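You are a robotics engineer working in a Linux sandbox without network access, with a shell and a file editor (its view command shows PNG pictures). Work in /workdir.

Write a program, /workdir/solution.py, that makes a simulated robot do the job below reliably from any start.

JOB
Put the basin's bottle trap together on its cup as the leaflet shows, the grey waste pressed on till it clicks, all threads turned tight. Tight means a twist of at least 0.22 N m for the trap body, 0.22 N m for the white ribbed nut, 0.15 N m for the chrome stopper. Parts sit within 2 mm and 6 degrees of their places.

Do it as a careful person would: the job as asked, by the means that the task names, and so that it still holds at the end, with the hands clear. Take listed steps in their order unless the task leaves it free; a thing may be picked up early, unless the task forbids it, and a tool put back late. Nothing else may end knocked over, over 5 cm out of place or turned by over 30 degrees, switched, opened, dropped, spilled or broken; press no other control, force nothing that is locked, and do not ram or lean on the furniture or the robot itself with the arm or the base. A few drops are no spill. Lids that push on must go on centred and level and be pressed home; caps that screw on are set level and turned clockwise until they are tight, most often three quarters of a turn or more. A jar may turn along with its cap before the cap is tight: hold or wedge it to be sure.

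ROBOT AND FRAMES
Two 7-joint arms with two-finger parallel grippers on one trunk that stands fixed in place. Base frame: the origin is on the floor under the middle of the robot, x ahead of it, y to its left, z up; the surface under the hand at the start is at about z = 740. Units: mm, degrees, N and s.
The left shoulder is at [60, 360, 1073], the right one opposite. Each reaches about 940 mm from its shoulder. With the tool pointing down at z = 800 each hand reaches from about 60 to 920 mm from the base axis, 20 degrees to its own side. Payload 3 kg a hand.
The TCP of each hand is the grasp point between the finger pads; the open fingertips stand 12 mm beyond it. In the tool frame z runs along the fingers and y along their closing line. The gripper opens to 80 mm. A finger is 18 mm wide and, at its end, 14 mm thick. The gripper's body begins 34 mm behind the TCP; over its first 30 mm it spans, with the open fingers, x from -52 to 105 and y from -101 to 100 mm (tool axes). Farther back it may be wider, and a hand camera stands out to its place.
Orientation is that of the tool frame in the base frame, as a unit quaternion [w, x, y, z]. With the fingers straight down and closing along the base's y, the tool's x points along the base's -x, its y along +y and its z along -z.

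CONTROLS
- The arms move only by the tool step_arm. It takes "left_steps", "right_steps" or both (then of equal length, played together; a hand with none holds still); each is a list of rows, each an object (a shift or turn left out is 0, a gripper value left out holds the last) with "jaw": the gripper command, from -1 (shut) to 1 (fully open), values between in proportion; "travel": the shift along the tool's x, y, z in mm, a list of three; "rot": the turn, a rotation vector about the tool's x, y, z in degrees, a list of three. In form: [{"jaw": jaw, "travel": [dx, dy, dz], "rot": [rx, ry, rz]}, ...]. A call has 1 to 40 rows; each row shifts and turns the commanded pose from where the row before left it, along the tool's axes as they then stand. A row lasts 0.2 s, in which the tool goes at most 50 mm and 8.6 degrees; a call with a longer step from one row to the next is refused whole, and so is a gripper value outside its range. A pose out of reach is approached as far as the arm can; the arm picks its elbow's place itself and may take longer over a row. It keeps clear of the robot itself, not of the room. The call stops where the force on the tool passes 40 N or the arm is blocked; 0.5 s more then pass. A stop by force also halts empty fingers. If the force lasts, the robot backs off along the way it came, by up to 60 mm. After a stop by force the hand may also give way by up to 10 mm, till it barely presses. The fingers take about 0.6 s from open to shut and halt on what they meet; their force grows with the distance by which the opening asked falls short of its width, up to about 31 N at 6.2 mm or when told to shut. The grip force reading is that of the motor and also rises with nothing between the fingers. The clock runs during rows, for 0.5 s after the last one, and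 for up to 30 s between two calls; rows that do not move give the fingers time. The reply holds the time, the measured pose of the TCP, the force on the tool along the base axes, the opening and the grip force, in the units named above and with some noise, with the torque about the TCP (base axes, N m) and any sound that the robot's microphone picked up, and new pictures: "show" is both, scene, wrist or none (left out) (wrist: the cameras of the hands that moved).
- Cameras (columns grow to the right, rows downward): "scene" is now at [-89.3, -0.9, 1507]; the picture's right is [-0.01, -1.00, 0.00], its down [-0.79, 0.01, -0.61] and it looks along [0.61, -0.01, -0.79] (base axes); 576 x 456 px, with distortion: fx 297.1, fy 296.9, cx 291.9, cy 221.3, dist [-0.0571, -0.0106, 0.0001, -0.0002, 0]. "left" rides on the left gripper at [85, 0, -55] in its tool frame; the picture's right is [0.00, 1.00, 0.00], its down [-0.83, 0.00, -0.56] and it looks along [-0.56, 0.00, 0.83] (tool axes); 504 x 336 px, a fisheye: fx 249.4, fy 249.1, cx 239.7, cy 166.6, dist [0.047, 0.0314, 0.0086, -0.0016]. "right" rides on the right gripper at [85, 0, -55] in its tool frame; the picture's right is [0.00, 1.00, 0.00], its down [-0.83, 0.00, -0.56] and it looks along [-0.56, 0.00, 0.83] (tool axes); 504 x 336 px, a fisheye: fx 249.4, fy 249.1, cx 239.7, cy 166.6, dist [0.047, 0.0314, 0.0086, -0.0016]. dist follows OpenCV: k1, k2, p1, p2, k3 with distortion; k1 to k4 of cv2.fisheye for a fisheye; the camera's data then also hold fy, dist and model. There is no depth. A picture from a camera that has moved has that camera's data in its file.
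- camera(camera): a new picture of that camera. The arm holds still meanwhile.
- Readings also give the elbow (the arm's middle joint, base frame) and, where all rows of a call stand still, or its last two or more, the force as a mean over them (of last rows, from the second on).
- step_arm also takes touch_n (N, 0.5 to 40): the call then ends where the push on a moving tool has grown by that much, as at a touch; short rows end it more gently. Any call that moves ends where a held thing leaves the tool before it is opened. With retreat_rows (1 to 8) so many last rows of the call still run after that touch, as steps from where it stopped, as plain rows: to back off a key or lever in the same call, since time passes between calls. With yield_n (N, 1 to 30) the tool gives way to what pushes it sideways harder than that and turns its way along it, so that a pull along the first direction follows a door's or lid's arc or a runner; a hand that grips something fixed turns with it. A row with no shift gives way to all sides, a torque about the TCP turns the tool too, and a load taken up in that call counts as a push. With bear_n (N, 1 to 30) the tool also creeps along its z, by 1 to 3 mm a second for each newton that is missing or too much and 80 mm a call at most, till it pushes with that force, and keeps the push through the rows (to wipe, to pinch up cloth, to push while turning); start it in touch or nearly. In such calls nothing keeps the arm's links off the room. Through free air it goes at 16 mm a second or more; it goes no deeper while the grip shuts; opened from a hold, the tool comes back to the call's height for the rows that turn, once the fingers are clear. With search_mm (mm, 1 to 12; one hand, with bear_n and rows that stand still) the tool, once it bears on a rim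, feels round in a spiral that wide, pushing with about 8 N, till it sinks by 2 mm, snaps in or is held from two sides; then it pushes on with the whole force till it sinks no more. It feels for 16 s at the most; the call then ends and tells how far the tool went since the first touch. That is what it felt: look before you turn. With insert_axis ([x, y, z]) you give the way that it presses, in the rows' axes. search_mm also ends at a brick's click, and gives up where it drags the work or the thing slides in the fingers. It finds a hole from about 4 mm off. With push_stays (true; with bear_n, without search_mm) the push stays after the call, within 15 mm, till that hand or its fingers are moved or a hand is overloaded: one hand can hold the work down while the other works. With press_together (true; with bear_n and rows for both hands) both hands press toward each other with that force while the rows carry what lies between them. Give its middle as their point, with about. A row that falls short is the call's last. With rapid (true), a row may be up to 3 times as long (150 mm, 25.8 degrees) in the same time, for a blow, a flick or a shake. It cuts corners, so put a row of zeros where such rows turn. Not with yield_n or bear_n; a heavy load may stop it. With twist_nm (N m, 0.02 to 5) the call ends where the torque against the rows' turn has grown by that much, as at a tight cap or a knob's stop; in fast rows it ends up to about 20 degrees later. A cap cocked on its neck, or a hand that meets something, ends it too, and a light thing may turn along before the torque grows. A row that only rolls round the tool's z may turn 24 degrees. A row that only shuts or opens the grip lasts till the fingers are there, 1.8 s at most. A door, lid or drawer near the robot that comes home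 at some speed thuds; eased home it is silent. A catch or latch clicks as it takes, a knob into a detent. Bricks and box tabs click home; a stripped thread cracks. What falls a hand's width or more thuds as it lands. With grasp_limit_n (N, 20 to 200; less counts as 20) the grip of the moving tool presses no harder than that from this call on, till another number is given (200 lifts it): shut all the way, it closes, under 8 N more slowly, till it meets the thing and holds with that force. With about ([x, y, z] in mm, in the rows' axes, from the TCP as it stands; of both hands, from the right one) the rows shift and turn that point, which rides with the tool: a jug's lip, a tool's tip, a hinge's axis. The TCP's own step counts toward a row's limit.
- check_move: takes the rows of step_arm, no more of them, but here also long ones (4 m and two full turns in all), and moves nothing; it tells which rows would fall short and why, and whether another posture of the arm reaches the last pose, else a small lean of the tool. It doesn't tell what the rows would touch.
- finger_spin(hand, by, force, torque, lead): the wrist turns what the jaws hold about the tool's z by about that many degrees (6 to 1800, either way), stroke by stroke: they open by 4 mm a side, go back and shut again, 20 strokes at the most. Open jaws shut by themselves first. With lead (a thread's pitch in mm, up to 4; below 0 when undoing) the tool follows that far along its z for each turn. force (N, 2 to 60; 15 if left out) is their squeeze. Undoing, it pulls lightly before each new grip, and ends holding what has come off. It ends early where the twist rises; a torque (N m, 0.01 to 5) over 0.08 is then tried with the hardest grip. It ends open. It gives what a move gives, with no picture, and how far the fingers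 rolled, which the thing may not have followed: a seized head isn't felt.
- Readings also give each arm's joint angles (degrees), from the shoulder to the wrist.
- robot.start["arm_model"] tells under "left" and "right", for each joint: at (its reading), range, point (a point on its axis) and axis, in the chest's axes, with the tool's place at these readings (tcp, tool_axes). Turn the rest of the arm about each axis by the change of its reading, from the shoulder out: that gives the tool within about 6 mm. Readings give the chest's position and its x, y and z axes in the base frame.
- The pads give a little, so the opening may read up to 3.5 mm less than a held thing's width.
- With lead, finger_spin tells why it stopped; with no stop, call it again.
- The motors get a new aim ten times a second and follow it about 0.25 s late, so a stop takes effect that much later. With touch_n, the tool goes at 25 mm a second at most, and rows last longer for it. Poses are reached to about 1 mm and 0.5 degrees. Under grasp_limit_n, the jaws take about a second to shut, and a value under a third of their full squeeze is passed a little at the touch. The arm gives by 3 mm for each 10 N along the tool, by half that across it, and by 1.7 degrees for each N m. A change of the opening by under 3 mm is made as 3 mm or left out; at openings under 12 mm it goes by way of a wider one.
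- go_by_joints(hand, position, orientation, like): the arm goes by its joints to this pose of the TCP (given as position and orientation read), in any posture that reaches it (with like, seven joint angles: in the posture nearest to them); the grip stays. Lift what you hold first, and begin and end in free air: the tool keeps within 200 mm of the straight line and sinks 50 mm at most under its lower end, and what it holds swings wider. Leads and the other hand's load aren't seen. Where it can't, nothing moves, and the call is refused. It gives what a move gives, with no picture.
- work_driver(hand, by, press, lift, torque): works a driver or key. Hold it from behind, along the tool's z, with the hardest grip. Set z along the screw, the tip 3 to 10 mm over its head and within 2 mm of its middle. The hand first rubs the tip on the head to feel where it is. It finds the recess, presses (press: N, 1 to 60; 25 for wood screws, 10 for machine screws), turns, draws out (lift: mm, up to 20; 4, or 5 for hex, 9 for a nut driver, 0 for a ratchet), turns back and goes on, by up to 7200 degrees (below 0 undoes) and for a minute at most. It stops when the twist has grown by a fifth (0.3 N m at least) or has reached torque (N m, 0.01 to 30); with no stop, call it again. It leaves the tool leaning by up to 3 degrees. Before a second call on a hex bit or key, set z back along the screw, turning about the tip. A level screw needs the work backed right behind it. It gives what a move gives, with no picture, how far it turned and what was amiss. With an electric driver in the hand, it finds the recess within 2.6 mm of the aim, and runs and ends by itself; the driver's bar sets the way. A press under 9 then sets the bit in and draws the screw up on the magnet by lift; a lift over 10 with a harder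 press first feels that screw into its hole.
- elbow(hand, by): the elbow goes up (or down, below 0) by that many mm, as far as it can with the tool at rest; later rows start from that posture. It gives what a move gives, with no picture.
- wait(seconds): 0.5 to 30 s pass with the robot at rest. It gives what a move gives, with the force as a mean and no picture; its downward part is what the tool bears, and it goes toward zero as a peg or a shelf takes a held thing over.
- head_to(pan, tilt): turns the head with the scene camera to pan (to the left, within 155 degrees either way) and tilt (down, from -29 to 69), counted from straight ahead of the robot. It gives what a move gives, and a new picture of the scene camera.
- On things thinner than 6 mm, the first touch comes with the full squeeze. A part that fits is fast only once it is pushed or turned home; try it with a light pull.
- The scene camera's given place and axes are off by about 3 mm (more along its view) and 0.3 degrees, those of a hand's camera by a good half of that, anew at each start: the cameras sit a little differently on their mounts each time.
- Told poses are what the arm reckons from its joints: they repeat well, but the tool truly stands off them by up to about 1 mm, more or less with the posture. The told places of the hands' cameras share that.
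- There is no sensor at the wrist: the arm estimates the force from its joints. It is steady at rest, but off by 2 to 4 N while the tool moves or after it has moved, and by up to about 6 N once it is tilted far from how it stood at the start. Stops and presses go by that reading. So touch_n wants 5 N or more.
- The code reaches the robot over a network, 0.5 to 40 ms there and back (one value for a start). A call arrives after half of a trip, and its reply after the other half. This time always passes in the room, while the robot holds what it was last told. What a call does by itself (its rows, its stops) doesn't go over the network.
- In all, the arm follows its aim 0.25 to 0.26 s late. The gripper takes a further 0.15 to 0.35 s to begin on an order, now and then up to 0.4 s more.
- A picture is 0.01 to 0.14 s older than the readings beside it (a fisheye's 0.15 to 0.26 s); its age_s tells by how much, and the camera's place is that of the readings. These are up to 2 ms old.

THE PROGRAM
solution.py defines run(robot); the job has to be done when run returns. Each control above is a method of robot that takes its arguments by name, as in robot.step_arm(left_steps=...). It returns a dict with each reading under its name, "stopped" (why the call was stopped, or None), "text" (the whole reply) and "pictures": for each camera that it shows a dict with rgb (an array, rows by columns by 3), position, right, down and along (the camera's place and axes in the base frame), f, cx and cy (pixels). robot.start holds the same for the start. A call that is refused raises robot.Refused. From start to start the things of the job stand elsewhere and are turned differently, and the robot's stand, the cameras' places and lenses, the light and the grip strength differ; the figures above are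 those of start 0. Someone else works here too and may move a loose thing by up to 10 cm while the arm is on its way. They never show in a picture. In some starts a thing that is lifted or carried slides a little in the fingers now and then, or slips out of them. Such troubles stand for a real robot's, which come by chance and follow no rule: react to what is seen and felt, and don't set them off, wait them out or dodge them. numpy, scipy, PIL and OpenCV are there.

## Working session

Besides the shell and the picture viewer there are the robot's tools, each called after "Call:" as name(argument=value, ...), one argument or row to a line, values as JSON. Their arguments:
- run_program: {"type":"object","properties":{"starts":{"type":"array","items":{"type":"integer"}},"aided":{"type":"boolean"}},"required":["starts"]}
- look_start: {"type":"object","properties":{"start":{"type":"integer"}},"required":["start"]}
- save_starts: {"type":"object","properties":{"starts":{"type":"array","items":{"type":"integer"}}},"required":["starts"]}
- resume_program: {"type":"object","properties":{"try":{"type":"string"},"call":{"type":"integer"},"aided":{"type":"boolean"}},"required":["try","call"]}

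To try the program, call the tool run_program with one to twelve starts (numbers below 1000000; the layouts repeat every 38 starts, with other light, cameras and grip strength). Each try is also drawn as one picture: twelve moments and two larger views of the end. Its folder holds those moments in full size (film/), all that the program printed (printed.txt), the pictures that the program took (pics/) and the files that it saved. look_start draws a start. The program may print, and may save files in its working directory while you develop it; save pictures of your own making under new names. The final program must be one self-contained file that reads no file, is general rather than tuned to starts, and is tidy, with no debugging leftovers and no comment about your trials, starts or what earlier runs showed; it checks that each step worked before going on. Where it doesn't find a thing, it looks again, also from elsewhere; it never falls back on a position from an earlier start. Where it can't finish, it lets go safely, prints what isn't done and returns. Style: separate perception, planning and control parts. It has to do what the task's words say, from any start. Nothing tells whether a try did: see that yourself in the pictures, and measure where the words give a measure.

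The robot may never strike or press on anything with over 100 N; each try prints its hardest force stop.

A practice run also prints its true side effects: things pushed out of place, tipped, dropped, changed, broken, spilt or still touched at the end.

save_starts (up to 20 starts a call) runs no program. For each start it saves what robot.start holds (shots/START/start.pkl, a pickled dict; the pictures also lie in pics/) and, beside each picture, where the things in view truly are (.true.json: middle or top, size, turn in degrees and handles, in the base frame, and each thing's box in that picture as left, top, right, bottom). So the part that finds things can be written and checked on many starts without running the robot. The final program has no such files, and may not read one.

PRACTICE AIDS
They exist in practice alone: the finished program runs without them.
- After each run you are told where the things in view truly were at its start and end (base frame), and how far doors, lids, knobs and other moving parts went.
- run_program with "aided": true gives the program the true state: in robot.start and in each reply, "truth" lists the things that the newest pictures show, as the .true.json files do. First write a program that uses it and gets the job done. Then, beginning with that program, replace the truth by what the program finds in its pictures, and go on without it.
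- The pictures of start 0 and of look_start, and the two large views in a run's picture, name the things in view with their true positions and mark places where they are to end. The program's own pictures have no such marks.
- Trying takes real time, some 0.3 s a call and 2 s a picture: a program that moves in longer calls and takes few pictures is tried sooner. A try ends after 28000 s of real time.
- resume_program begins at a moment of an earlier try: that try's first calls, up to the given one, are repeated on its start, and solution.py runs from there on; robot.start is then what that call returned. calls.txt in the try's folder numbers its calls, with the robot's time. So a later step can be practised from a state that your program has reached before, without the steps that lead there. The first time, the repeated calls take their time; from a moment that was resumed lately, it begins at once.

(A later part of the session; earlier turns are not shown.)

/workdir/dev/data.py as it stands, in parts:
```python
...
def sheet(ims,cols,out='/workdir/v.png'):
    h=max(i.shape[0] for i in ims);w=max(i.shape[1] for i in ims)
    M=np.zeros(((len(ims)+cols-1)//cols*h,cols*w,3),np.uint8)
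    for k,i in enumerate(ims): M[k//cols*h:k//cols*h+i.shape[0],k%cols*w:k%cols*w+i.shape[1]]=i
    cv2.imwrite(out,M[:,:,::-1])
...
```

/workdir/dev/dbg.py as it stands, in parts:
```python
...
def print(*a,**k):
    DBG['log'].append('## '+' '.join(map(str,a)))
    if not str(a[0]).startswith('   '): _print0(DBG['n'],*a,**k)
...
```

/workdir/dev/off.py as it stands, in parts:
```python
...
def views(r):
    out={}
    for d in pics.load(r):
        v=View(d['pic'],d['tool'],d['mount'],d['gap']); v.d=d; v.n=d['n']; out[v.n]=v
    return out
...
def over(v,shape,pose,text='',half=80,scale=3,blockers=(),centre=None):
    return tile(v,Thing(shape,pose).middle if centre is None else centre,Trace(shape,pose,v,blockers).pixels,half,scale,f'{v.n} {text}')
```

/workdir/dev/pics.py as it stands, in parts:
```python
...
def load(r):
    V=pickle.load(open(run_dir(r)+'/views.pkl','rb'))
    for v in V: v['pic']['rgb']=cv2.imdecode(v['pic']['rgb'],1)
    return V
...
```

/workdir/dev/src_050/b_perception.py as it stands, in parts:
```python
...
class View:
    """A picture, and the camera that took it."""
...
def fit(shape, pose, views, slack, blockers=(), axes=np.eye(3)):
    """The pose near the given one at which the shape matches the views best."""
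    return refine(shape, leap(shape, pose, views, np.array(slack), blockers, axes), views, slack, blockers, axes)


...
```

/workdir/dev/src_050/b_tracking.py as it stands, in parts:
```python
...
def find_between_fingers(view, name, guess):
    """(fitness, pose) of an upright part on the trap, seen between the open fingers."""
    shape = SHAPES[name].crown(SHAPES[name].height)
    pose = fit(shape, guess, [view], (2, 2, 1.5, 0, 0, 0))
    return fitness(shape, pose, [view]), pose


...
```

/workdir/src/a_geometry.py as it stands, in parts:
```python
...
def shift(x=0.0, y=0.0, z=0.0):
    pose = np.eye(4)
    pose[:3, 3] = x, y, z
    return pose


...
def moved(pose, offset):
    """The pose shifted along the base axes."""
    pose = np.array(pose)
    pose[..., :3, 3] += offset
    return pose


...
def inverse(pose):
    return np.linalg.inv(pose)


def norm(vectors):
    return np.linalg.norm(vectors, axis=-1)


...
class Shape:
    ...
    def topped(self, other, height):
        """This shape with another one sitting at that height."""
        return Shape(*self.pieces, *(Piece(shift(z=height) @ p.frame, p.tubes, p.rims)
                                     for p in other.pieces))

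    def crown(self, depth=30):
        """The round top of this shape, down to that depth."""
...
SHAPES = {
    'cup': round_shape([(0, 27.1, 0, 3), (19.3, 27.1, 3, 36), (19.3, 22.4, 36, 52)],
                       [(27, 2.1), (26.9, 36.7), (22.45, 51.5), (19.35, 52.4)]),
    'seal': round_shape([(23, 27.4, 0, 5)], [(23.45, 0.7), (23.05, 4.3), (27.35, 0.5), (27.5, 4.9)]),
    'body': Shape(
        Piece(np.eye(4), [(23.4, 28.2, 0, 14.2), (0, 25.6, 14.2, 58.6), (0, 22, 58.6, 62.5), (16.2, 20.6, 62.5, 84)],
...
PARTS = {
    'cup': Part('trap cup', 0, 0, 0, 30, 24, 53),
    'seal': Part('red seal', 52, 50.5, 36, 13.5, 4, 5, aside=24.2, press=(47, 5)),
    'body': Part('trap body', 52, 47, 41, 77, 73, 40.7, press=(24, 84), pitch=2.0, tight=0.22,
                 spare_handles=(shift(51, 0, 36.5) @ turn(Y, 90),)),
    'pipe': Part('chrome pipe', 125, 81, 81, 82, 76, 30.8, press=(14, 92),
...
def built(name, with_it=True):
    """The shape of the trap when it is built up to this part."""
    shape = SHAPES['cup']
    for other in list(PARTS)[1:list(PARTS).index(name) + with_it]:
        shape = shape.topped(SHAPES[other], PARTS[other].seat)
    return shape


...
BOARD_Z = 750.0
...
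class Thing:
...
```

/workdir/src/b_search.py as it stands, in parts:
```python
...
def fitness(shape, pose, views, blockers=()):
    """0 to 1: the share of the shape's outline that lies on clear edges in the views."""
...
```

```bash
cd /workdir && cat src/b_perception.py src/b_search.py
```

```text
# ======================================================================
# Perception
# ======================================================================

CAMERA_MOUNT = shift(85, 0, -55) @ turn(Y, -34.25) @ turn(Z, 90)


class View:
    """A picture, and the camera that took it."""

    def __init__(self, picture, tool=None, mount=None, gap=None):
        self.rgb = picture['rgb']
        self.size = np.array(self.rgb.shape[1::-1])
        self.focal = np.array([picture['f'], picture['fy']])
        self.centre = np.array([picture['cx'], picture['cy']]) - 0.5
        self.lens = np.array(picture['dist'])
        self.fisheye = picture['model'] == 'fisheye'
        self.camera = shift(*picture['position'])
        self.camera[:3, :3] = Rotation.from_matrix(
            np.array([picture['right'], picture['down'], picture['along']]).T).as_matrix()
        self.fingers = np.zeros((0, 4))
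        if tool is not None:
            self.tool = moved(self.camera @ inverse(shift(*-mount[:3, 3]) @ mount), tool[:3, 3] - self.camera[:3, 3])
            self.camera = self.tool @ mount
            self.fingers = finger_balls(gap)
        self.eye = self.camera[:3, 3]
        self.smooth = cv2.GaussianBlur(self.rgb.astype(np.float32), (0, 0), 0.7)
        self.tone = np.log(self.smooth + 4)

    def project(self, points):
        local = (points - self.camera[:3, 3]) @ self.camera[:3, :3]
        aside = np.hypot(local[..., 0], local[..., 1]) + 1e-9
        angle = np.arctan2(aside, local[..., 2])
        if self.fisheye:
            radius = angle * np.polyval([*self.lens[3::-1], 1], np.minimum(angle, 1.3) ** 2)
        else:
            slope = np.tan(np.minimum(angle, 1.0))
            radius = slope * np.polyval([*self.lens[1::-1], 1], slope ** 2)
        return local[..., :2] * (radius / aside)[..., None] * self.focal + self.centre

    def shows(self, pixels):
        return ((pixels > 1) & (pixels < self.size - 2)).all(-1)

    def fingers_hide(self, points):
        if not len(self.fingers):
            return np.zeros(len(points), bool)
        sight, middles = points - self.eye, carry(self.tool, self.fingers[:, :3]) - self.eye
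        length = norm(sight)[:, None]
        along = sight @ middles.T / length
        nearest = np.minimum(along, length)
        return ((middles ** 2).sum(1) - nearest * (2 * along - nearest) < (self.fingers[:, 3] + 2.2) ** 2).any(1)


def sample(image, pixels):
    """The image's values at fractional pixel places (an array of at least two axes, then u and v)."""
    flat = pixels.reshape(-1, pixels.shape[-2], 2).astype(np.float32)
    values = cv2.remap(image, flat, None, cv2.INTER_LINEAR, borderMode=cv2.BORDER_REPLICATE)
    return values.reshape(pixels.shape[:-1] + image.shape[2:])


def plan_grid(frame, half, cell):
    """Points of a level grid round the frame's origin; rows run along its x."""
    rows, columns = (np.arange(-reach, reach + cell / 2, cell) for reach in half)
    local = np.stack(np.broadcast_arrays(rows[:, None], columns, 0.0), -1)
    return carry(frame, local)


def surfaces(views, points):
    """The share of the views in which each point looks like wood, dark board or paper."""
    votes = np.zeros((4,) + points.shape[:-1], np.float32)
    for view in views:
        pixels = view.project(points)
        tone = sample(view.tone, pixels)
        shown = view.shows(pixels)
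        warmth = tone[..., 0] - tone[..., 2]
        wood = shown & (warmth > 0.45)
        if wood.any():
            wood = shown & (warmth > np.median(warmth[wood]) - 0.25)
            pale = tone.mean(-1) > np.median(tone[wood].mean(-1)) + 0.3
            votes += [wood, shown & ~wood & ~pale, shown & ~wood & pale, shown]
    return votes[:3] / np.maximum(votes[3], 1)


def best_placing(views, frame, half, cell, turns, pattern):
    """Where near the frame a pattern fits the surfaces best.

    The pattern holds a weight for wood, board and paper in each of its cells.
    """
    best = (-np.inf, None)
    for degrees in turns:
        turned = frame @ turn(Z, degrees)
        points = plan_grid(turned, np.add(half, (np.array(pattern.shape[1:]) - 1) / 2 * cell), cell)
        score = sum(cv2.matchTemplate(seen, weights, cv2.TM_CCORR)
                    for seen, weights in zip(surfaces(views, points), pattern.astype(np.float32)))
        place = np.array(np.unravel_index(score.argmax(), score.shape)) * cell - half
        best = max(best, (score.max(), turned @ shift(*place)), key=lambda found: found[0])
    return best[1]


def find_board(views, guess=None):
    """The pose of the parts board's top: anywhere ahead, or else close to a guess."""
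    cell = 5.0 if guess is None else 2.0
    past = (abs(plan_grid(np.eye(4), BOARD_HALF + 30, cell)[..., :2]) - BOARD_HALF).max(-1)
    inside = np.clip(-past / cell, -1, 1) * np.where(past > -30, 1, 0.2)
    pattern = np.stack([-inside, np.maximum(inside, -0.3), 0 * inside])
    if guess is None:
        return best_placing(views, shift(620, 0, BOARD_Z), (250, 400), cell, np.arange(-30, 31, 1.5), pattern)
    return best_placing(views, guess, (16, 16), cell, np.arange(-2, 2.1, 0.25), pattern)


def find_leaflet(views, board):
    """The pose of the leaflet's stand, from the edge on which its sheet meets the table."""
    back, side, _ = np.moveaxis(plan_grid(np.eye(4), (40, LEAFLET_HALF + 40), 5.0), -1, 0)
    sheet = np.where((back > 0) & (abs(side) < LEAFLET_HALF + 2), 1.0, -1.0)
    pattern = np.stack([-sheet, np.maximum(sheet, 0) / 2, sheet])
    behind = board @ shift(BOARD_HALF[0] + 140, 0, TABLE_Z - BOARD_Z)
    return best_placing(views, behind, (150, 250), 5.0, np.arange(-40, 41, 2), pattern)


def find_wall(views, board):
    """How far to the right of the board's middle the table ends; a wall may stand there."""
    points = plan_grid(board @ shift(z=TABLE_Z - BOARD_Z), (BOARD_HALF[0] + 100, 900), 5.0)
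    wood = cv2.morphologyEx(surfaces(views, points)[0], cv2.MORPH_OPEN, np.ones((3, 9)))
    ends = [900 - 5.0 * np.argmax(row > 0.5) for row in wood if (row[:100] > 0.5).any()]
    return float(np.median(ends)) - 20 if ends else BOARD_HALF[1] + 150


class Pads:
    """The outline of the open fingers' dark pads, in the tool frame."""

    SIDES = np.array([[(8.65, 43.3, 9.25), (8.65, 47, 9.3)], [(9.05, 49.2, 6.2), (9.25, 49.2, -3.6)],
                      [(5.9, 47.55, -6.75), (-3.8, 47.85, -6.45)], [(-7.2, 47.3, -6.7), (-7.2, 42.6, -6.6)]])
    middle = np.zeros(3)

    def outline(self, _):
        starts, ends = np.vstack([self.SIDES, self.SIDES[:, ::-1] * [1, -1, 1]]).swapaxes(0, 1)
        return np.linspace(starts, ends, 8, axis=1).reshape(-1, 3), np.repeat((ends - starts) / 4, 8, 0)


class Trace:
    """The edges of a shape as they should lie in a view."""

    def __init__(self, shape, pose, view, blockers=()):
        points, ways = shape.outline((view.eye - pose[:3, 3]) @ pose[:3, :3])
        points, ways = carry(pose, points), ways @ pose[:3, :3].T
        pixels = view.project(points)
        along = (view.project(points + ways / 20) - pixels) * 20
        self.whole_length = norm(along).sum()
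        keep = view.shows(pixels) & ~view.fingers_hide(points)
        for thing in blockers:
            keep &= ~thing.hides(points, view.eye, skin=-1.0)
        self.view, self.points, self.pixels = view, points[keep], pixels[keep]
        self.lengths = norm(along[keep])
        self.normals = along[keep] @ [[0, 1], [-1, 0]] / (self.lengths[:, None] + 1e-9)

    def edges_across(self, reach):
        """Offsets along the normals (px), and how clear an edge each point has at each of them."""
        offsets = np.arange(-reach - 1, reach + 1.1, 0.5)
        across = self.pixels[:, None] + offsets[:, None] * self.normals[:, None]
        aside = self.normals[:, None] @ [[0, 1], [-1, 0]]
        profile = sum(sample(self.view.smooth, across + step * aside) for step in (-1, 0, 1)) / 3
        slope = norm(profile[:, 2:] - profile[:, :-2])
        before, here, after = slope[:, :-2], slope[:, 1:-1], slope[:, 2:]
        contrast = here / (profile[:, 2:-2].mean(-1) + 25)
        return (offsets[2:-2] + (before - after) / np.minimum(before - 2 * here + after, -1e-6) / 4,
                np.where((here >= before) & (here > after), clearness(contrast), 0))

    def nearest_edges(self, reach):
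        """For each point: how far along its normal the likeliest edge lies (px), and how clear it is."""
        offsets, clear = self.edges_across(reach)
        best = np.arange(len(clear)), (clear * np.exp(-np.linspace(-1, 1, clear.shape[1]) ** 2)).argmax(1)
        return offsets[best] * (clear[best] > 0), clear[best]

    def slopes(self, middle, axes):
        """How far each point goes along its normal (px) for a mm along and a degree about each axis."""
        motions = np.concatenate([np.broadcast_to(axes.T[:, None], (3,) + self.points.shape),
                                  np.radians(np.cross(axes.T[:, None], self.points - middle))])
        return ((self.view.project(self.points + motions / 10) - self.pixels) * self.normals).sum(-1) * 10


def clearness(contrast):
    """0 to 1: how surely a change of colour (per px, as a share of the brightness) is an edge."""
    return contrast ** 2 / (contrast ** 2 + 0.07 ** 2)


def traces(shape, pose, views, blockers):
    return [trace for trace in (Trace(shape, pose, view, blockers) for view in views) if len(trace.points) > 5]


def nudged(shape, pose, step, axes):
    return moved(spun(pose, axes @ step[3:], 1, Thing(shape, pose).middle), axes @ step[:3])


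def leap(shape, pose, views, slack, blockers=(), axes=np.eye(3), reach=10):
    """Of many poses within the slack, about the one whose outline lies on the most edges."""
    shown = traces(shape, pose, views, blockers)
    if not shown:
        return pose
    slopes = np.hstack([trace.slopes(Thing(shape, pose).middle, axes) for trace in shown]).astype(np.float32)
    clear = np.vstack([trace.edges_across(reach)[1] * trace.lengths[:, None] for trace in shown]).astype(np.float32)
    chance = np.random.default_rng(0)
    leaders = np.zeros((1, 6))
    for spread, blur in ((0.8, 3.0), (0.35, 2.3), (0.15, 1.8)):
        tries = np.vstack([leaders, chance.choice(leaders, 800) + chance.normal(0, spread, (800, 6)) * slack])
        columns = (tries.astype(np.float32) @ slopes + reach) * 2
        rows = np.broadcast_to(np.arange(len(clear), dtype=np.float32), columns.shape)
        score = cv2.remap(cv2.GaussianBlur(clear, (0, 1), blur), columns, rows, cv2.INTER_LINEAR).sum(1)
        score *= 1 - 0.03 * ((tries / np.maximum(slack, 1e-3)) ** 2).sum(1)
        leaders = tries[np.argsort(-score)[:12]]
    return nudged(shape, pose, leaders[0], axes)


def refine(shape, pose, views, slack, blockers=(), axes=np.eye(3), reaches=(2.5, 2, 1.5, 1.5)):
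    """Fits the pose to the nearest edges in the views.

    `slack` tells how far the first pose may be off: mm along and degrees about each of the `axes`.
    """
    change = np.zeros(6)
    stiffness = np.diag(1 / np.maximum(slack, 1e-3) ** 2)
    for reach in reaches:
        matrix, vector = stiffness.copy(), -stiffness @ change
        for trace in traces(shape, pose, views, blockers):
            offsets, clear = trace.nearest_edges(reach)
            slopes = trace.slopes(Thing(shape, pose).middle, axes)
            weights = clear * trace.lengths / 8 / (1 + (2 * offsets / reach) ** 2)
            matrix += slopes * weights @ slopes.T
            vector += slopes * weights @ offsets
        step = np.linalg.solve(matrix, vector)
        change += step
        pose = nudged(shape, pose, step, axes)
    return pose


def fit(shape, pose, views, slack, blockers=(), axes=np.eye(3)):
    """The pose near the given one at which the shape matches the views best."""
    return refine(shape, leap(shape, pose, views, np.array(slack), blockers, axes), views, slack, blockers, axes)


def find_mount(picture):
    """Where a hand's camera truly sits on the tool, from how it sees the open fingers."""
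    view = View(picture)
    view.camera = CAMERA_MOUNT
    trace = Trace(Pads(), np.eye(4), view)
    grid = np.stack(np.meshgrid(*[np.arange(-7, 7.1, 0.5)] * 2, np.arange(-4, 4.1, 2)), -1).reshape(-1, 3)
    offsets = grid @ CAMERA_MOUNT[:3, :3].T
    pixels = view.project(trace.points + offsets[:, None])
    darker = sample(view.tone, pixels - 1.5 * trace.normals) - sample(view.tone, pixels + 1.5 * trace.normals)
    rough = shift(*offsets[np.clip(darker.mean(-1), -0.5, 0.5).sum(1).argmax()])
    return inverse(refine(Pads(), rough, [view], (9, 9, 9, 0, 0, 0), reaches=(2, 2, 1.5, 1.5))) @ CAMERA_MOUNT


DIRECTIONS = 8
LOOSE = np.array([3, 3, 4, 8, 8, 8])     # how far a rough pose may be off
EDGE_TILT = 20            # of a low part that stands half on the board
PROPPED_TILT = 70         # of a long part that lies with one end on something
# Brightness, warmth and greenness beside the board's (as logarithms): the lowest and highest usual values.
COLOURS = {'pale': ((0.45, 0.08, 0), (2, 0.2, 0.04)), 'grey': ((-0.2, 0.03, 0), (0.5, 0.08, 0.02)),
           'red': ((-0.6, 0.75, -0.6), (0.2, 1.5, -0.28)), 'blue': ((-0.9, -1.3, -0.08), (0.2, -0.6, 0.05)),
           'black': ((-2, 0, -0.03), (-0.65, 0.15, 0.03))}
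PART_COLOURS = {'waste': 'grey', 'seal': 'red', 'washer': 'blue', 'gasket': 'black'}


def edge_maps(image):
    """For each direction: how clear an edge that runs that way is at each pixel."""
    across, down = (cv2.Sobel(image, -1, *order, scale=1 / 8) for order in ((1, 0), (0, 1)))
    add = np.ones((1, 3), np.float32)
    first, second = cv2.transform(down * down - across * across, add), cv2.transform(-2 * across * down, add)
    size = np.hypot(first, second) + 1e-6
    clear = clearness(np.sqrt(size) / (cv2.transform(image, add / 3) + 25))
    maps = [clear * np.maximum((first * np.cos(angle) + second * np.sin(angle)) / size, 0) ** 2
            for angle in np.radians(steps(DIRECTIONS)).astype(np.float32)]
    return np.array([edges - cv2.blur(edges, (11, 11)) for edges in maps])


def direction_of(ways):
    """The edge map that goes with each way (to the right and down in the picture)."""
    return np.round(np.arctan2(ways[:, 1], ways[:, 0]) / np.pi * DIRECTIONS).astype(int) % DIRECTIONS


def balanced(ways):
    """Weights for stretches of edge, such that long straight runs count for less."""
    lengths, directions = norm(ways), direction_of(ways)
    return lengths / np.sqrt(np.bincount(directions, lengths)[directions] + 1e-6)


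def colour_maps(view, board):
    """How like each of the parts' colours each pixel is."""
    pixels = view.project(plan_grid(board, BOARD_HALF - 10, 12))
    shown = view.shows(pixels) & (pixels[..., 1] < 0.7 * view.size[1])
    if shown.sum() < 12:
        return np.full((len(COLOURS),) + view.tone.shape[:2], 0.5, np.float32)
    mix = np.array([[1 / 3, 1 / 3, 1 / 3], [1, 0, -1], [-0.5, 1, -0.5]], np.float32)
    colour = cv2.transform(view.tone - np.median(sample(view.tone, pixels)[shown], 0), mix)
    return np.array([np.exp(-(((colour - np.clip(colour, *usual)) / [0.35, 0.12, 0.12]) ** 2).sum(-1))
                     for usual in COLOURS.values()], np.float32)


def colour_of(name):
    return list(COLOURS).index(PART_COLOURS.get(name, 'pale'))


def view_worth(view, points, pixels):
    """How well a view shows each point: from above, from near, and clear of the fingers."""
    sight = view.eye - points
    clear = view.shows(pixels) & (pixels[..., 1] < 0.7 * view.size[1])
    return (clear * 250 ** 2 * sight[..., 2] ** 4 / (sight ** 2).sum(-1) ** 3).astype(np.float32)


def rest_poses(name):
    """The ways in which a part may lie, with its middle over the origin and its lowest point at 0."""
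    shape, poses = SHAPES[name], []
    for tilt in REST_TILTS[name] + (EDGE_TILT if shape.height < 60 else PROPPED_TILT,):
        lying = tilt % 180 > 0
        rolls = (-90, 90) if name == 'body' and lying else (0,)
        headings = steps(max(int(shape.reach * 0.6), 18) if lying or name == 'body' else 1)
        poses += [turn(Z, heading) @ turn(Y, tilt) @ turn(Z, roll) @ shift(*-shape.middle)
                  for heading in headings for roll in rolls]
    return [moved(pose, -carry(pose, shape.hull)[:, 2].min() * Z) for pose in poses]


class Survey:
    """The edges and colours that some views agree on, in a stack of plans over an area of the table."""

    CELL = np.array([2.0, 2.0, 5.0])
    BORDER = 32

    def __init__(self, views, world, frame, half):
        self.world, self.frame = world, moved(frame, (TABLE_Z - frame[2, 3]) * Z)
        grid = plan_grid(self.frame, np.add(half, self.BORDER * self.CELL[0]), self.CELL[0])
        self.spots = grid[self.BORDER:-self.BORDER, self.BORDER:-self.BORDER]
        self.colours = {view: colour_maps(view, world.board) for view in views}
        self.plans = []
        for level in np.arange(0, 110, self.CELL[2]):
            points, cues, worths = grid + level * Z, 0, 0
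            for view, maps in self.colours.items():
                pixels = view.project(points)
                worth = view_worth(view, points, pixels)
                cues += worth * np.array([*edge_maps(sample(view.smooth, pixels)), *(sample(m, pixels) for m in maps)])
                worths += worth
            self.plans.append(cues / np.maximum(worths, 0.02))

    def gather(self, points, cues, weights):
        """For each spot: the weighted mean of the cues at these offsets from it."""
        rows, columns = self.spots.shape[:2]
        total = np.zeros((rows, columns), np.float32)
        cells = np.round(points / self.CELL).astype(int) + [self.BORDER, self.BORDER, 0]
        for (row, column, level), cue, weight in zip(cells, cues, weights / weights.sum()):
            cv2.scaleAdd(self.plans[level][cue, row:row + rows, column:column + columns], weight, total, total)
        return total

    def match(self, name, pose):
        """For each spot: how well the part, seen from above in this pose, fits there."""
        shape, eye = SHAPES[name], carry(inverse(pose), 300 * Z[None])[0]
        points, ways = shape.outline(eye)
        ways = ways @ pose[1::-1, :3].T
        skin = shape.skin[~shape.hides(shape.skin, eye)]
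        edges = self.gather(carry(pose, points), direction_of(ways), balanced(ways))
        colour = self.gather(carry(pose, skin), [DIRECTIONS + colour_of(name)] * len(skin), np.ones(len(skin)))
        return edges * (0.25 + colour)

    def likely_poses(self, name, free, count=16):
        """The best few poses of the part, with no more than two of a kind at one spot."""
        past, found = self.world.past_board(self.spots), []
        floors = {TABLE_Z: past > -15, BOARD_Z: past < 30}
        if name in ON_RAILS:
            floors[RAIL_Z] = past < 0
        for rest in rest_poses(name):
            on_edge = abs(tilt_of(rest) - EDGE_TILT) < 1
            for floor, allowed in ({TABLE_Z: abs(past) < 25} if on_edge else floors).items():
                pose = moved(rest, (floor - TABLE_Z) * Z)
                score = self.match(name, pose) * (allowed & free)
                for _ in range(5):
                    row, column = np.unravel_index(score.argmax(), score.shape)
                    found.append((score[row, column], self.spots[row, column], pose))
                    cv2.circle(score, (column, row), 12, 0, -1)
        kept = []
        for _, spot, pose in sorted(found, key=lambda entry: -entry[0]):
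            rivals = [other for place, other in kept if norm(place - spot) < 30 and abs(tilt_of(pose) - tilt_of(other)) < 1]
            if len(rivals) < 2 and all(norm(pose - other).max() > 0.7 for other in rivals):
                kept.append((spot, pose))
            if len(kept) == count:
                break
        return [moved(self.frame, spot - self.frame[:3, 3]) @ pose for spot, pose in kept]


def fitness(shape, pose, views, blockers=()):
    """0 to 1: the share of the shape's outline that lies on clear edges in the views."""
    found, seen = 0.0, 0.0
    for trace in traces(shape, pose, views, blockers):
        offsets, clear = trace.nearest_edges(2)
        share = trace.lengths.sum() / trace.whole_length
        found += share * np.average(clear * np.exp(-(offsets / 1.2) ** 2),
                                    weights=balanced(trace.normals * trace.lengths[:, None]))
        seen += share
    return found / max(seen, 0.4)


def colour_match(name, pose, views, colours, blockers=()):
    """0 to 1: how well the views show the part's colour where it should be."""
    matches = [[0.5]]
    for view in views:
        skin = carry(pose, SHAPES[name].skin)
        for thing in (Thing(SHAPES[name], pose), *blockers):
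            skin = skin[~thing.hides(skin, view.eye)]
        pixels = view.project(skin)
        if view.shows(pixels).any():
            matches.append(sample(colours[view][colour_of(name)], pixels[None, view.shows(pixels)])[0])
    return np.concatenate(matches).mean()


def settle(name, pose, views, world):
    """Fits a part that rests on the table, the board or its rails: its fitness and its pose."""
    shape = SHAPES[name]
    free = fit(shape, leap(shape, pose, views, LOOSE), views, LOOSE)
    middle, hull = Thing(shape, free).middle, carry(free, shape.hull)
    sunk = (world.floor_at(hull) - hull[:, 2]).max()
    straddles = np.ptp(world.floor_at(hull)) > 0
    belief = 0.95 if straddles and abs(sunk) < 4 else 0.7
    tilt = min(REST_TILTS[name], key=lambda rest: abs(rest - tilt_of(free)))
    side = np.cross(Z, free[:3, 2])
    resting = spun(free, side / (norm(side) + 1e-12), tilt - tilt_of(free), middle)
    lowest = carry(resting, shape.hull)[:, 2].min()
    floor = world.floor_at(middle)
    if name in ON_RAILS and lowest > (BOARD_Z + RAIL_Z) / 2:
        floor = RAIL_Z
    resting = fit(shape, moved(resting, (floor - lowest) * Z), views, (3, 3, 0, 0, 0, 6))
    return max((belief * fitness(shape, free, views), free), (fitness(shape, resting, views), resting),
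               key=lambda fit: fit[0])


def sightings(name, poses, views, world, colours):
    """(score, Thing) for each of the rough poses, once fitted to the views that show it best."""
    found = []
    for pose in poses:
        middle = Thing(SHAPES[name], pose).middle
        worth = {view: view_worth(view, middle, view.project(middle)) for view in views}
        best = [view for view in sorted(views, key=worth.get)[-3:] if worth[view] > 0.02]
        if best:
            score, pose = settle(name, pose, best, world)
            found.append((score * (0.4 + 0.6 * colour_match(name, pose, best, colours)), Thing(SHAPES[name], pose)))
    return found


def overlap(first, second):
    """Whether two things take up the same ground."""
    plans = [cv2.convexHull(carry(thing.pose, thing.shape.hull)[:, :2].astype(np.float32))
             for thing in (first, second)]
    return cv2.intersectConvexConvex(*plans)[0] > 0.3 * min(map(cv2.contourArea, plans))


def find_parts(views, world, names, frame, half):
    """{name: (score, Thing)}: the set of sightings in an area that explains the views best."""
    survey = Survey(views, world, frame, half)
    free = world.things_distance(survey.spots + 15 * Z, but=names) > 8
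    others = [thing for name, thing in world.things.items() if name not in names]
    sets = [(0.0, {})]
    for name in names:
        options = [(score, thing) for score, thing
                   in sightings(name, survey.likely_poses(name, free), views, world, survey.colours)
                   if not any(overlap(thing, other) for other in others)]
        sets += [(total + score * thing.shape.reach, {**found, name: (score, thing)})
                 for total, found in sets for score, thing in options
                 if not any(norm(thing.middle - other.middle) < 90 and overlap(thing, other) for _, other in found.values())]
        sets = sorted(sets, key=lambda entry: -entry[0])[:60]
    return sets[0][1]


def study_part(views, world, name, near, half=36):
    """(score, Thing) for one part in close views, whichever way it lies; None if it isn't about there."""
    found = find_parts(views, world, [name], moved(world.board, near - world.board[:3, 3]), (half, half))
    if not found:
        return None
    shape, middle = SHAPES[name], found[name][1].middle
    poses = [moved(rest, middle - Thing(shape, rest).middle) for rest in rest_poses(name)]
    poses += [moved(found[name][1].pose, offset) for offset in circle(10, 0, 8)]
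    poses = sorted((leap(shape, pose, views, LOOSE) for pose in poses), key=lambda pose: -fitness(shape, pose, views))
    colours = {view: colour_maps(view, world.board) for view in views}
    return max([found[name]] + sightings(name, poses[:6], views, world, colours), key=lambda sighting: sighting[0])
```

```bash
cd /workdir && cat dev/off.py dev/sm.py dev/lg.py dev/pics.py dev/ed.py; ls runs | tail -30
```

```text
import sys,os,time; sys.path.insert(0,'/workdir/dev'); os.chdir('/workdir')
import glob
exec(''.join(open(f).read() for f in sorted(glob.glob('src/[a-z]_*.py'))))
from data import sheet,label,tile
import pics
np.set_printoptions(suppress=True,linewidth=200,precision=2)
def views(r):
    out={}
    for d in pics.load(r):
        v=View(d['pic'],d['tool'],d['mount'],d['gap']); v.d=d; v.n=d['n']; out[v.n]=v
    return out
def stack(upto,incl=True):
    s=SHAPES['cup']; N=list(PARTS)
    for n in N[1:N.index(upto)+incl]: s=s.topped(SHAPES[n],PARTS[n].seat)
    return s
def world_of(v):
    W=World(); d=v.d; W.board,W.leaflet,W.wall=d['board'],d['leaflet'],d['wall']; W.things={n:Thing(SHAPES[n],p) for n,p in d['things'].items()}
    if d['part'] not in(None,'cup') and 'cup' in W.things: W.things['cup'].shape=stack(d['part'],False)
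    return W
def over(v,shape,pose,text='',half=80,scale=3,blockers=(),centre=None):
    return tile(v,Thing(shape,pose).middle if centre is None else centre,Trace(shape,pose,v,blockers).pixels,half,scale,f'{v.n} {text}')
import sys,re,glob
pat=sys.argv[1]
for r in sys.argv[2:]:
    d=sorted(glob.glob(f'/workdir/runs/{r}' if '_' in r else f'/workdir/runs/*_start{r}'))[-1]; out=[]; n=0
    for l in open(d+'/log.txt'):
        if not l.startswith('##'): n=l.split()[0]
        elif re.search(pat,l): out.append(f"{n}:"+re.sub(r'\[ ','[',re.sub(r'\s+',' ',l[2:].strip()))[:150])
    print('--',d[14:],' | '.join(out))
import sys,re,glob
for a in sys.argv[1:]:
    r,rs=a.split(':'); d=sorted(glob.glob(f'/workdir/runs/{r}' if '_' in r else f'/workdir/runs/*_start{r}'))[-1]; n=0; print('--',d[14:])
    R=[[int(x) for x in (q.split('-')*2)[:2]] for q in rs.split(',')]
    for l in open(d+'/log.txt'):
        if not l.startswith('##'):
            n=int(l.split()[0]); w=l.split(' ',4); l=f"{w[0]} {'>'.join(w[3].split('>')[-2:])} {w[4]}"
        if any(lo<=n<=hi for lo,hi in R): print(l.rstrip().replace('the force on the tool changed by as much','touch')[:200])
import sys,pickle,cv2,numpy as np,glob; sys.path.insert(0,'/workdir/dev')
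from data import sheet,label
def run_dir(r): return sorted(glob.glob(f'/workdir/runs/{r}' if '_' in r else f'/workdir/runs/*_start{r}'))[-1]
def load(r):
    V=pickle.load(open(run_dir(r)+'/views.pkl','rb'))
    for v in V: v['pic']['rgb']=cv2.imdecode(v['pic']['rgb'],1)
    return V
if __name__=='__main__':
    ims=[]
    for a in sys.argv[1:]:
        r,ns=a.split(':'); V=load(r)
        for n in ns.split(','):
            z=n.endswith('z'); v=min(V,key=lambda v:abs(v['n']-int(n.rstrip('z')))); im=(255*(v['pic']['rgb']/255)**0.7).astype(np.uint8)
            if z: im=cv2.resize(im[150:318,126:378],(504,336),interpolation=cv2.INTER_CUBIC)
            ims.append(label(im,f"{r} {v['n']} {v['part']} {v['tag'][-30:]}"))
    sheet(ims,min(3,len(ims)) if len(ims)!=4 else 2)
def sub(f,a,b,n=1):
    f='/workdir/'+(f if '/' in f else 'src/'+f+'.py'); s=open(f).read(); assert s.count(a)==n,(f,a[:70],s.count(a)); open(f,'w').write(s.replace(a,b))
def between(f,a,b,new):
    f='/workdir/'+(f if '/' in f else 'src/'+f+'.py'); s=open(f).read(); assert s.count(a)==1,(a,s.count(a)); i=s.index(a); j=s.index(b,i+1) if b else len(s); open(f,'w').write(s[:i]+new+s[j:])
046_start7
047_start0
047_start12
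047_start18
047_start19
047_start31
047_start4
047_start7
047_start9
048_start0
048_start12
048_start18
048_start19
048_start31
048_start4
048_start7
048_start9
049_start18
050_start10
050_start16
050_start17
050_start2
050_start20
050_start22
050_start23
050_start26
050_start3
050_start32
050_start35
050_start6
```

```bash
cd /workdir && python dev/sm.py "While|BEGIN|study|Stopped" 050_start3 | cut -c1-2500; tail -n 32 runs/050_start3/log.txt | cut -c1-220
```

```text
-- 050_start3 23:BEGIN cup cpu 22 | 27:study_part 0.59 at[476.4 62.2 776. ] tilt 0 | 44:BEGIN seal cpu 26 | 48:study_part 0.73 at[482.6 270.6 760.5] tilt 0 | 96:BEGIN body cpu 33 | 100:study_part 0.46 at[675.6 357.9 777.3] tilt 94 | 113:While fitting the trap body: there is no free way for the left hand. | 115:While fitting the trap body: there is no free way for the left hand. | 117:While fitting the trap body: there is no free way for the left hand. | 119:While fitting the trap body: there is no free way for the left hand. | 121:Stopped, because there is no free way for the left hand. Not fitted: trap body, chrome pipe, blue washer, white ribbed nut, grey waste, black gasket, 
106 222s body fetch>pick>feel l [657.6 406.3 775.4] F[-0.1 -2.0 2.0] Tz0.12 g56.8/0 q112/82
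107 223s body fetch>pick>grip>set_gap l [657.5 406.3 775.5] F[0.3 -2.0 1.9] Tz0.11 g41.0/32 q112/82
108 225s body fetch>pick>look l [657.2 405.8 830.7] F[-0.4 -0.4 -4.5] Tz0.13 g41.0/32 q113/84 |body [671, 372] z[796, 864] t93 y107 |cup [479, -2] z[750, 802] t0 y123
## find_load d[1.9 0.1 1.8] at[52.8 36.6  6.5] lean 88.7 fit 0.51
##    refused
109 230s body fetch>set_down>travel>swing l [618.5 446.2 942.5] F[-0.4 0.1 -2.1] Tz0.08 g41.0/32 q120/56
110 232s body fetch>set_down>travel>swing l [554.5 481.7 1035.3] F[0.5 -2.2 -1.2] Tz0.13 g41.0/32 q127/29
111 234s body fetch>set_down>travel>swing l [471.3 506.5 1105.6] F[0.2 -1.4 -1.4] Tz0.0 g41.0/32 q135/4
112 236s body fetch>set_down>travel>swing l [379.8 519.1 1150.1] F[-0.1 0.3 -0.3] Tz0.09 g41.0/32 q141/-18
113 237s body fetch>set_down>travel>swing>take_posture l [380.0 520.6 1149.4] F[-0.9 1.7 -1.3] Tz0.12 g41.0/33 q142/-26
## While fitting the trap body: there is no free way for the left hand.
114 238s body free_hands>free_hand>rise>move l [380.2 520.0 1149.9] F[-0.2 0.5 -1.3] Tz0.07 g41.0/32 q142/-26
##    refused
115 240s body free_hands>free_hand>set_down>travel>swing l [380.2 520.0 1149.9] F[-0.4 0.5 -1.4] Tz0.07 g41.0/32 q142/-26
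## While fitting the trap body: there is no free way for the left hand.
116 241s body free_hands>free_hand>rise>move l [380.2 520.0 1149.9] F[-0.3 0.4 -1.5] Tz0.07 g41.0/32 q142/-26
##    refused
117 244s body free_hands>free_hand>set_down>travel>swing l [380.2 520.0 1149.9] F[-0.3 0.7 -1.4] Tz0.06 g41.0/32 q142/-26
## While fitting the trap body: there is no free way for the left hand.
118 245s body free_hands>free_hand>rise>move l [380.2 520.0 1149.9] F[-0.3 0.6 -1.5] Tz0.06 g41.0/32 q142/-26
##    refused
119 248s body free_hands>free_hand>set_down>travel>swing l [380.2 520.0 1149.9] F[-0.4 0.6 -1.3] Tz0.07 g41.0/32 q142/-26
## While fitting the trap body: there is no free way for the left hand.
120 248s body free_hands>free_hand>rise>move l [380.2 520.0 1149.9] F[-0.5 0.7 -1.4] Tz0.07 g41.0/31 q142/-26
##    refused
121 251s body free_hands>free_hand>set_down>travel>swing l [380.2 520.0 1149.9] F[-0.2 0.7 -1.3] Tz0.06 g41.0/32 q142/-26
## Stopped, because there is no free way for the left hand. Not fitted: trap body, chrome pipe, blue washer, white ribbed nut, grey waste, black gasket, chrome strainer, chrome stopper.
122 268s body withdraw>press>feel l [380.3 519.8 764.8] F[-1.4 0.4 -0.2] Tz0.14 g40.9/32 q161/-29 STOP the force on the tool changed by as much
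123 269s body withdraw>let_go>set_gap l [380.3 519.8 764.8] F[-1.6 0.7 0.0] Tz0.14 g56.9/0 q161/-29 HEARD thud, thud
124 270s body withdraw>park>swing>take_posture l [437.5 543.1 944.4] F[0.3 0.1 -0.3] Tz0.13 g56.9/0 q151/-28 HEARD thud
125 272s body withdraw>park>swing>take_posture l [380.1 520.3 1150.1] F[-0.6 -0.4 -1.4] Tz-0.01 g56.9/0 q142/-26
126 273s body withdraw>park>set_gap l [380.2 520.1 1150.1] F[-0.6 -0.2 -1.5] Tz-0.06 g79.9/0 q142/-26
```

```bash
cd /workdir && grep -h "^## While" runs/04[6-9]*/log.txt runs/05*/log.txt | sed 's/[0-9]\+/N/g' | sort | uniq -c | sort -rn | cut -c1-200
```

```text
      4 ## While fitting the trap body: there is no free way for the left hand.
      4 ## While fitting the grey waste: there is no free way for the right hand.
      4 ## While fitting the chrome stopper: the chrome stopper does not get tight.
      4 ## While fitting the blue washer: there is no room to set the blue washer down.
      3 ## While fitting the trap body: neither hand can grip the trap body.
      3 ## While fitting the grey waste: the grey waste is nowhere to be seen.
      3 ## While fitting the chrome pipe: the chrome pipe is nowhere to be seen.
      2 ## While fitting the trap cup: the trap cup no longer lies as it did.
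      2 ## While fitting the chrome stopper: the fingers shut to N mm on the chrome stopper.
      2 ## While fitting the chrome stopper: the chrome stopper no longer lies as it did.
      1 ## While fitting the white ribbed nut: the white ribbed nut no longer lies as it did.
      1 ## While fitting the white ribbed nut: the white ribbed nut is not between the fingers.
      1 ## While fitting the trap cup: the trap cup slipped out of the fingers.
      1 ## While fitting the trap cup: the right hand was stopped: stopped in row N (right hand): the held thing left the tool; the commanded pose is now the measured one.
      1 ## While fitting the trap body: the right hand was stopped: stopped (right hand): the held thing left the tool; the commanded pose is now the measured one.
      1 ## While fitting the trap body: the left hand was stopped: stopped in row N (left hand): the held thing left the tool; the commanded pose is now the measured one.
      1 ## While fitting the red seal: the left hand was stopped: stopped (left hand): the held thing left the tool; the commanded pose is now the measured one.
      1 ## While fitting the grey waste: the right hand was stopped: stopped in row N (right hand): the held thing left the tool; the commanded pose is now the measured one.
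      1 ## While fitting the chrome strainer: the right hand fell N mm short.
      1 ## While fitting the chrome strainer: the chrome strainer is not on the trap.
      1 ## While fitting the chrome pipe: the right hand was stopped: stopped in row N (right hand): the held thing left the tool; the commanded pose is now the measured one.
      1 ## While fitting the chrome pipe: the right hand was stopped: stopped (right hand): the held thing left the tool; the commanded pose is now the measured one.
      1 ## While fitting the chrome pipe: the left hand was stopped: stopped in row N (left hand): the held thing left the tool; the commanded pose is now the measured one.
      1 ## While fitting the chrome pipe: the chrome pipe cannot be gripped straight.
```

```bash
cd /workdir && grep -l "not between" runs/0[45]*/log.txt; python dev/sm.py "stroke|not between" $(grep -l "not between" runs/0[45]*/log.txt | cut -d/ -f2) | cut -c1-2500; grep -h "stroke \[" runs/048*/log.txt runs/050*/log.txt | awk '{print $NF}' | sort -n | awk '{a[NR]=$1} END{print NR, a[1],a[2],a[3],a[4],a[5],a[10],a[20],a[int(NR/2)]}'
```

```text
runs/050_start20/log.txt
-- 050_start20 155:stroke [-0.5 0. ] 3.4 4.0 0.52 | 161:stroke [0.9 -1. ] 1.8 2.5 0.61 | 167:stroke [-0.1 -0.6] 0.7 1.0 0.59 | 173:stroke [-0.4 0. ] -0.8 -0.5 0.58 | 179:stroke [0.6 -0.3] -1.0 -2.0 0.52 | 340:stroke [1.1 0.3] 4.2 4.0 0.3 | 346:stroke [1.3 0.3] 3.1 2.5 0.3 | 352:While fitting the white ribbed nut: the white ribbed nut is not between the fingers. | 368:stroke [-0.8 0.7] 1.3 0.8 0.37 | 374:stroke [-0. 1.3] -0.2 -0.7 0.37 | 380:stroke [-0.4 -0.9] -0.6 -2.2 0.36 | 754:stroke [0.8 -0. ] 7.1 6.2 0.69 | 760:stroke [0.1 -0. ] 6.0 5.3 0.68 | 766:stroke [0.6 0.4] 5.1 4.4 0.7 | 772:stroke [0.8 -0.1] 4.0 3.4 0.71 | 778:stroke [0.7 -0.2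] 3.2 2.5 0.68 | 784:stroke [0.3 0.5] 2.1 1.5 0.64 | 790:stroke [0.4 -0.5] 1.4 0.6 0.66 | 796:stroke [0.3 -0.2] 0.3 -0.3 0.64 | 802:stroke [0.8 0.4] -0.2 -1.3 0.64
308 0.21 0.22 0.22 0.22 0.23 0.25 0.29 0.62
```

```bash
cd /workdir && export OMP_NUM_THREADS=1 OPENBLAS_NUM_THREADS=1 && cat > dev/t_btw.py <<'E'
exec(open('/workdir/dev/off.py').read())
import re,pickle
out=[]
for r in sorted(glob.glob('runs/048_*')+glob.glob('runs/050_*')):
    r=r[5:]; V=views(r); n=0; res={}
    for l in open(f'runs/{r}/log.txt'):
        if not l.startswith('##'): n=int(l.split()[0])
        elif 'stroke [' in l:
            a=[float(x) for x in re.findall(r'-?\d+\.\d*',l)]; res[n]=a
    prev=None
    for n,v in V.items():
        if v.d['tag'].endswith('screw_down'):
            out.append((r,n,v.d,res.get(n)))
pickle.dump(out,open('/tmp/btw.pkl','wb')); print(len(out))
E
python dev/t_btw.py; cat > dev/t_btw2.py <<'E'
exec(open('/workdir/dev/off.py').read())
import pickle
D=pickle.load(open('/tmp/btw.pkl','rb')); ims=[]
D=[d for d in D if d[2]['part']=='nut']
D.sort(key=lambda d: d[3][-1] if d[3] else 0)
seen=set()
for r,n,d,a in D:
    if r in seen: continue
    seen.add(r)
    v=View(d['pic'],d['tool'],d['mount'],d['gap']); v.n=n
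    a=a or [0,0,1.5,0,0]
    pose=shift(d['tool'][0,3]+a[0],d['tool'][1,3]+a[1],750+116+a[2])
    ims.append(over(v,SHAPES['nut'],pose,f'{r} {a[-1]}',half=110,scale=2))
    if len(ims)==6: break
sheet(ims,3)
E
python dev/t_btw2.py
```

```text
309
```

View /workdir/v.png

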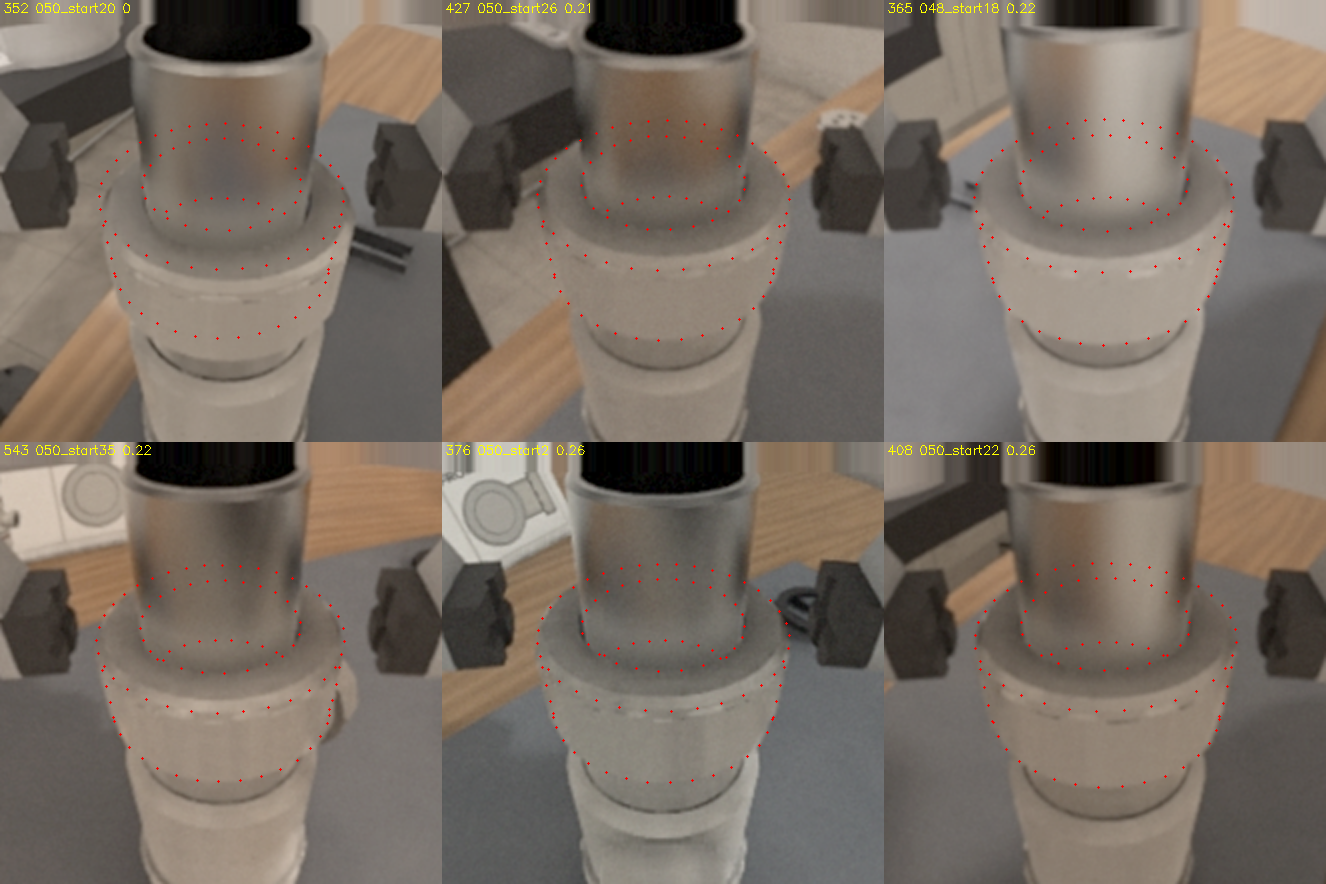

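```bash
cd /workdir && export OMP_NUM_THREADS=1 OPENBLAS_NUM_THREADS=1 && cat > dev/t_btw3.py <<'E'
exec(open('/workdir/dev/off.py').read())
import pickle
D=pickle.load(open('/tmp/btw.pkl','rb'))
def new(view,name,guess,more):
    shape, below = SHAPES[name], built(name, False)
    height=guess[2,3]-BOARD_Z
    whole = below.topped(shape, height)
    top = whole.crown(whole.height - height+more)
    foot = fit(top, moved(guess,-height*Z), [view], (3, 3, 0, 0, 0, 0))
    s=shape.crown(shape.height)
    pose = fit(s, foot @ shift(z=height), [view], (1, 0.5, 1.5, 0, 0, 0), [Thing(below,foot)])
    return fitness(s,pose,[view],[Thing(below,foot)]),pose,fitness(top,foot,[view])
rng=np.random.default_rng(0)
R={}
for r,n,d,a in D:
    name=d['part']; v=View(d['pic'],d['tool'],d['mount'],d['gap'])
    if not a:
        g=shift(d['tool'][0,3],d['tool'][1,3],750+117.6)
        for more in(0,60): s,p,f=new(v,name,g,more); print('missed one',s,(p-g)[:3,3],f)
        continue
    ref=shift(d['tool'][0,3]+a[0],d['tool'][1,3]+a[1],750+PARTS[name].seat+a[2])
    for rad in (1,5):
        an=rng.uniform(0,7); g=moved(ref,[rad*np.cos(an),rad*np.sin(an),rng.uniform(-1.2,0.6)])
        for k,f in (('old',lambda:(*find_between_fingers(v,name,g),0)),('new0',lambda:new(v,name,g,0)),('new60',lambda:new(v,name,g,60))):
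            s,p,f2=f(); e=(inverse(v.tool)@p-inverse(v.tool)@ref)[:3,3]
            R.setdefault((name,rad,k),[]).append([s,*e,f2])
for k in sorted(R):
    a=np.array(R[k]); print(k,len(a),'score',np.percentile(a[:,0],[0,5,50]),'top',np.percentile(a[:,4],[0,50]),'mean',a[:,1:4].mean(0),'sd',a[:,1:4].std(0),'bad',(norm(a[:,1:4])>1.5).sum())
E
python dev/t_btw3.py
```

```text
missed one 0.36455279248544986 [ 4.86 -3.53  0.32] 0.5152158763660243
missed one 0.368141580508853 [ 4.84 -3.54  0.32] 0.5093032176856844
('body', 1, 'new0') 90 score [0.46 0.51 0.6 ] top [0.39 0.56] mean [-0.02 -0.    0.01] sd [0.05 0.03 0.05] bad 0
('body', 1, 'new60') 90 score [0.46 0.51 0.6 ] top [0.33 0.54] mean [-0.02 -0.    0.01] sd [0.05 0.03 0.05] bad 0
('body', 1, 'old') 90 score [0.45 0.51 0.6 ] top [0. 0.] mean [-0. -0. -0.] sd [0.03 0.03 0.04] bad 0
('body', 5, 'new0') 90 score [0.46 0.51 0.6 ] top [0.32 0.56] mean [-0.01 -0.    0.01] sd [0.05 0.03 0.05] bad 0
('body', 5, 'new60') 90 score [0.46 0.51 0.6 ] top [0.3  0.55] mean [-0.01 -0.    0.01] sd [0.05 0.03 0.05] bad 0
('body', 5, 'old') 90 score [0.32 0.51 0.6 ] top [0. 0.] mean [-0.04  0.01  0.02] sd [0.2  0.08 0.12] bad 1
('nut', 1, 'new0') 80 score [0.24 0.27 0.41] top [0.27 0.43] mean [-0.04 -0.01  0.05] sd [0.19 0.09 0.22] bad 0
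('nut', 1, 'new60') 80 score [0.24 0.27 0.41] top [0.32 0.47] mean [-0.1  -0.    0.11] sd [0.16 0.08 0.2 ] bad 0
('nut', 1, 'old') 80 score [0.21 0.22 0.34] top [0. 0.] mean [-0.02  0.01  0.03] sd [0.11 0.07 0.14] bad 0
('nut', 5, 'new0') 80 score [0.15 0.24 0.4 ] top [0.16 0.39] mean [-0.25 -0.06 -0.04] sd [1.22 0.64 0.58] bad 19
('nut', 5, 'new60') 80 score [0.24 0.26 0.41] top [0.23 0.47] mean [-0.08 -0.01  0.05] sd [0.58 0.2  0.23] bad 3
('nut', 5, 'old') 80 score [0.12 0.16 0.28] top [0. 0.] mean [0.45 0.03 0.3 ] sd [2.51 1.18 1.04] bad 37
('stopper', 1, 'new0') 138 score [0.54 0.58 0.66] top [0.45 0.64] mean [-0.14 -0.02  0.1 ] sd [0.32 0.11 0.23] bad 0
('stopper', 1, 'new60') 138 score [0.54 0.57 0.66] top [0.46 0.56] mean [-0.28 -0.04  0.2 ] sd [0.19 0.1  0.13] bad 0
('stopper', 1, 'old') 138 score [0.54 0.57 0.66] top [0. 0.] mean [ 0.01  0.01 -0.01] sd [0.15 0.07 0.11] bad 0
('stopper', 5, 'new0') 138 score [0.51 0.57 0.66] top [0.3  0.62] mean [-0.16 -0.02  0.11] sd [0.32 0.09 0.24] bad 1
('stopper', 5, 'new60') 138 score [0.53 0.56 0.65] top [0.25 0.56] mean [-0.17 -0.03  0.11] sd [0.4 0.1 0.3] bad 2
('stopper', 5, 'old') 138 score [0.33 0.42 0.62] top [0. 0.] mean [-0.08  0.01  0.13] sd [1.11 0.43 0.6 ] bad 22
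```

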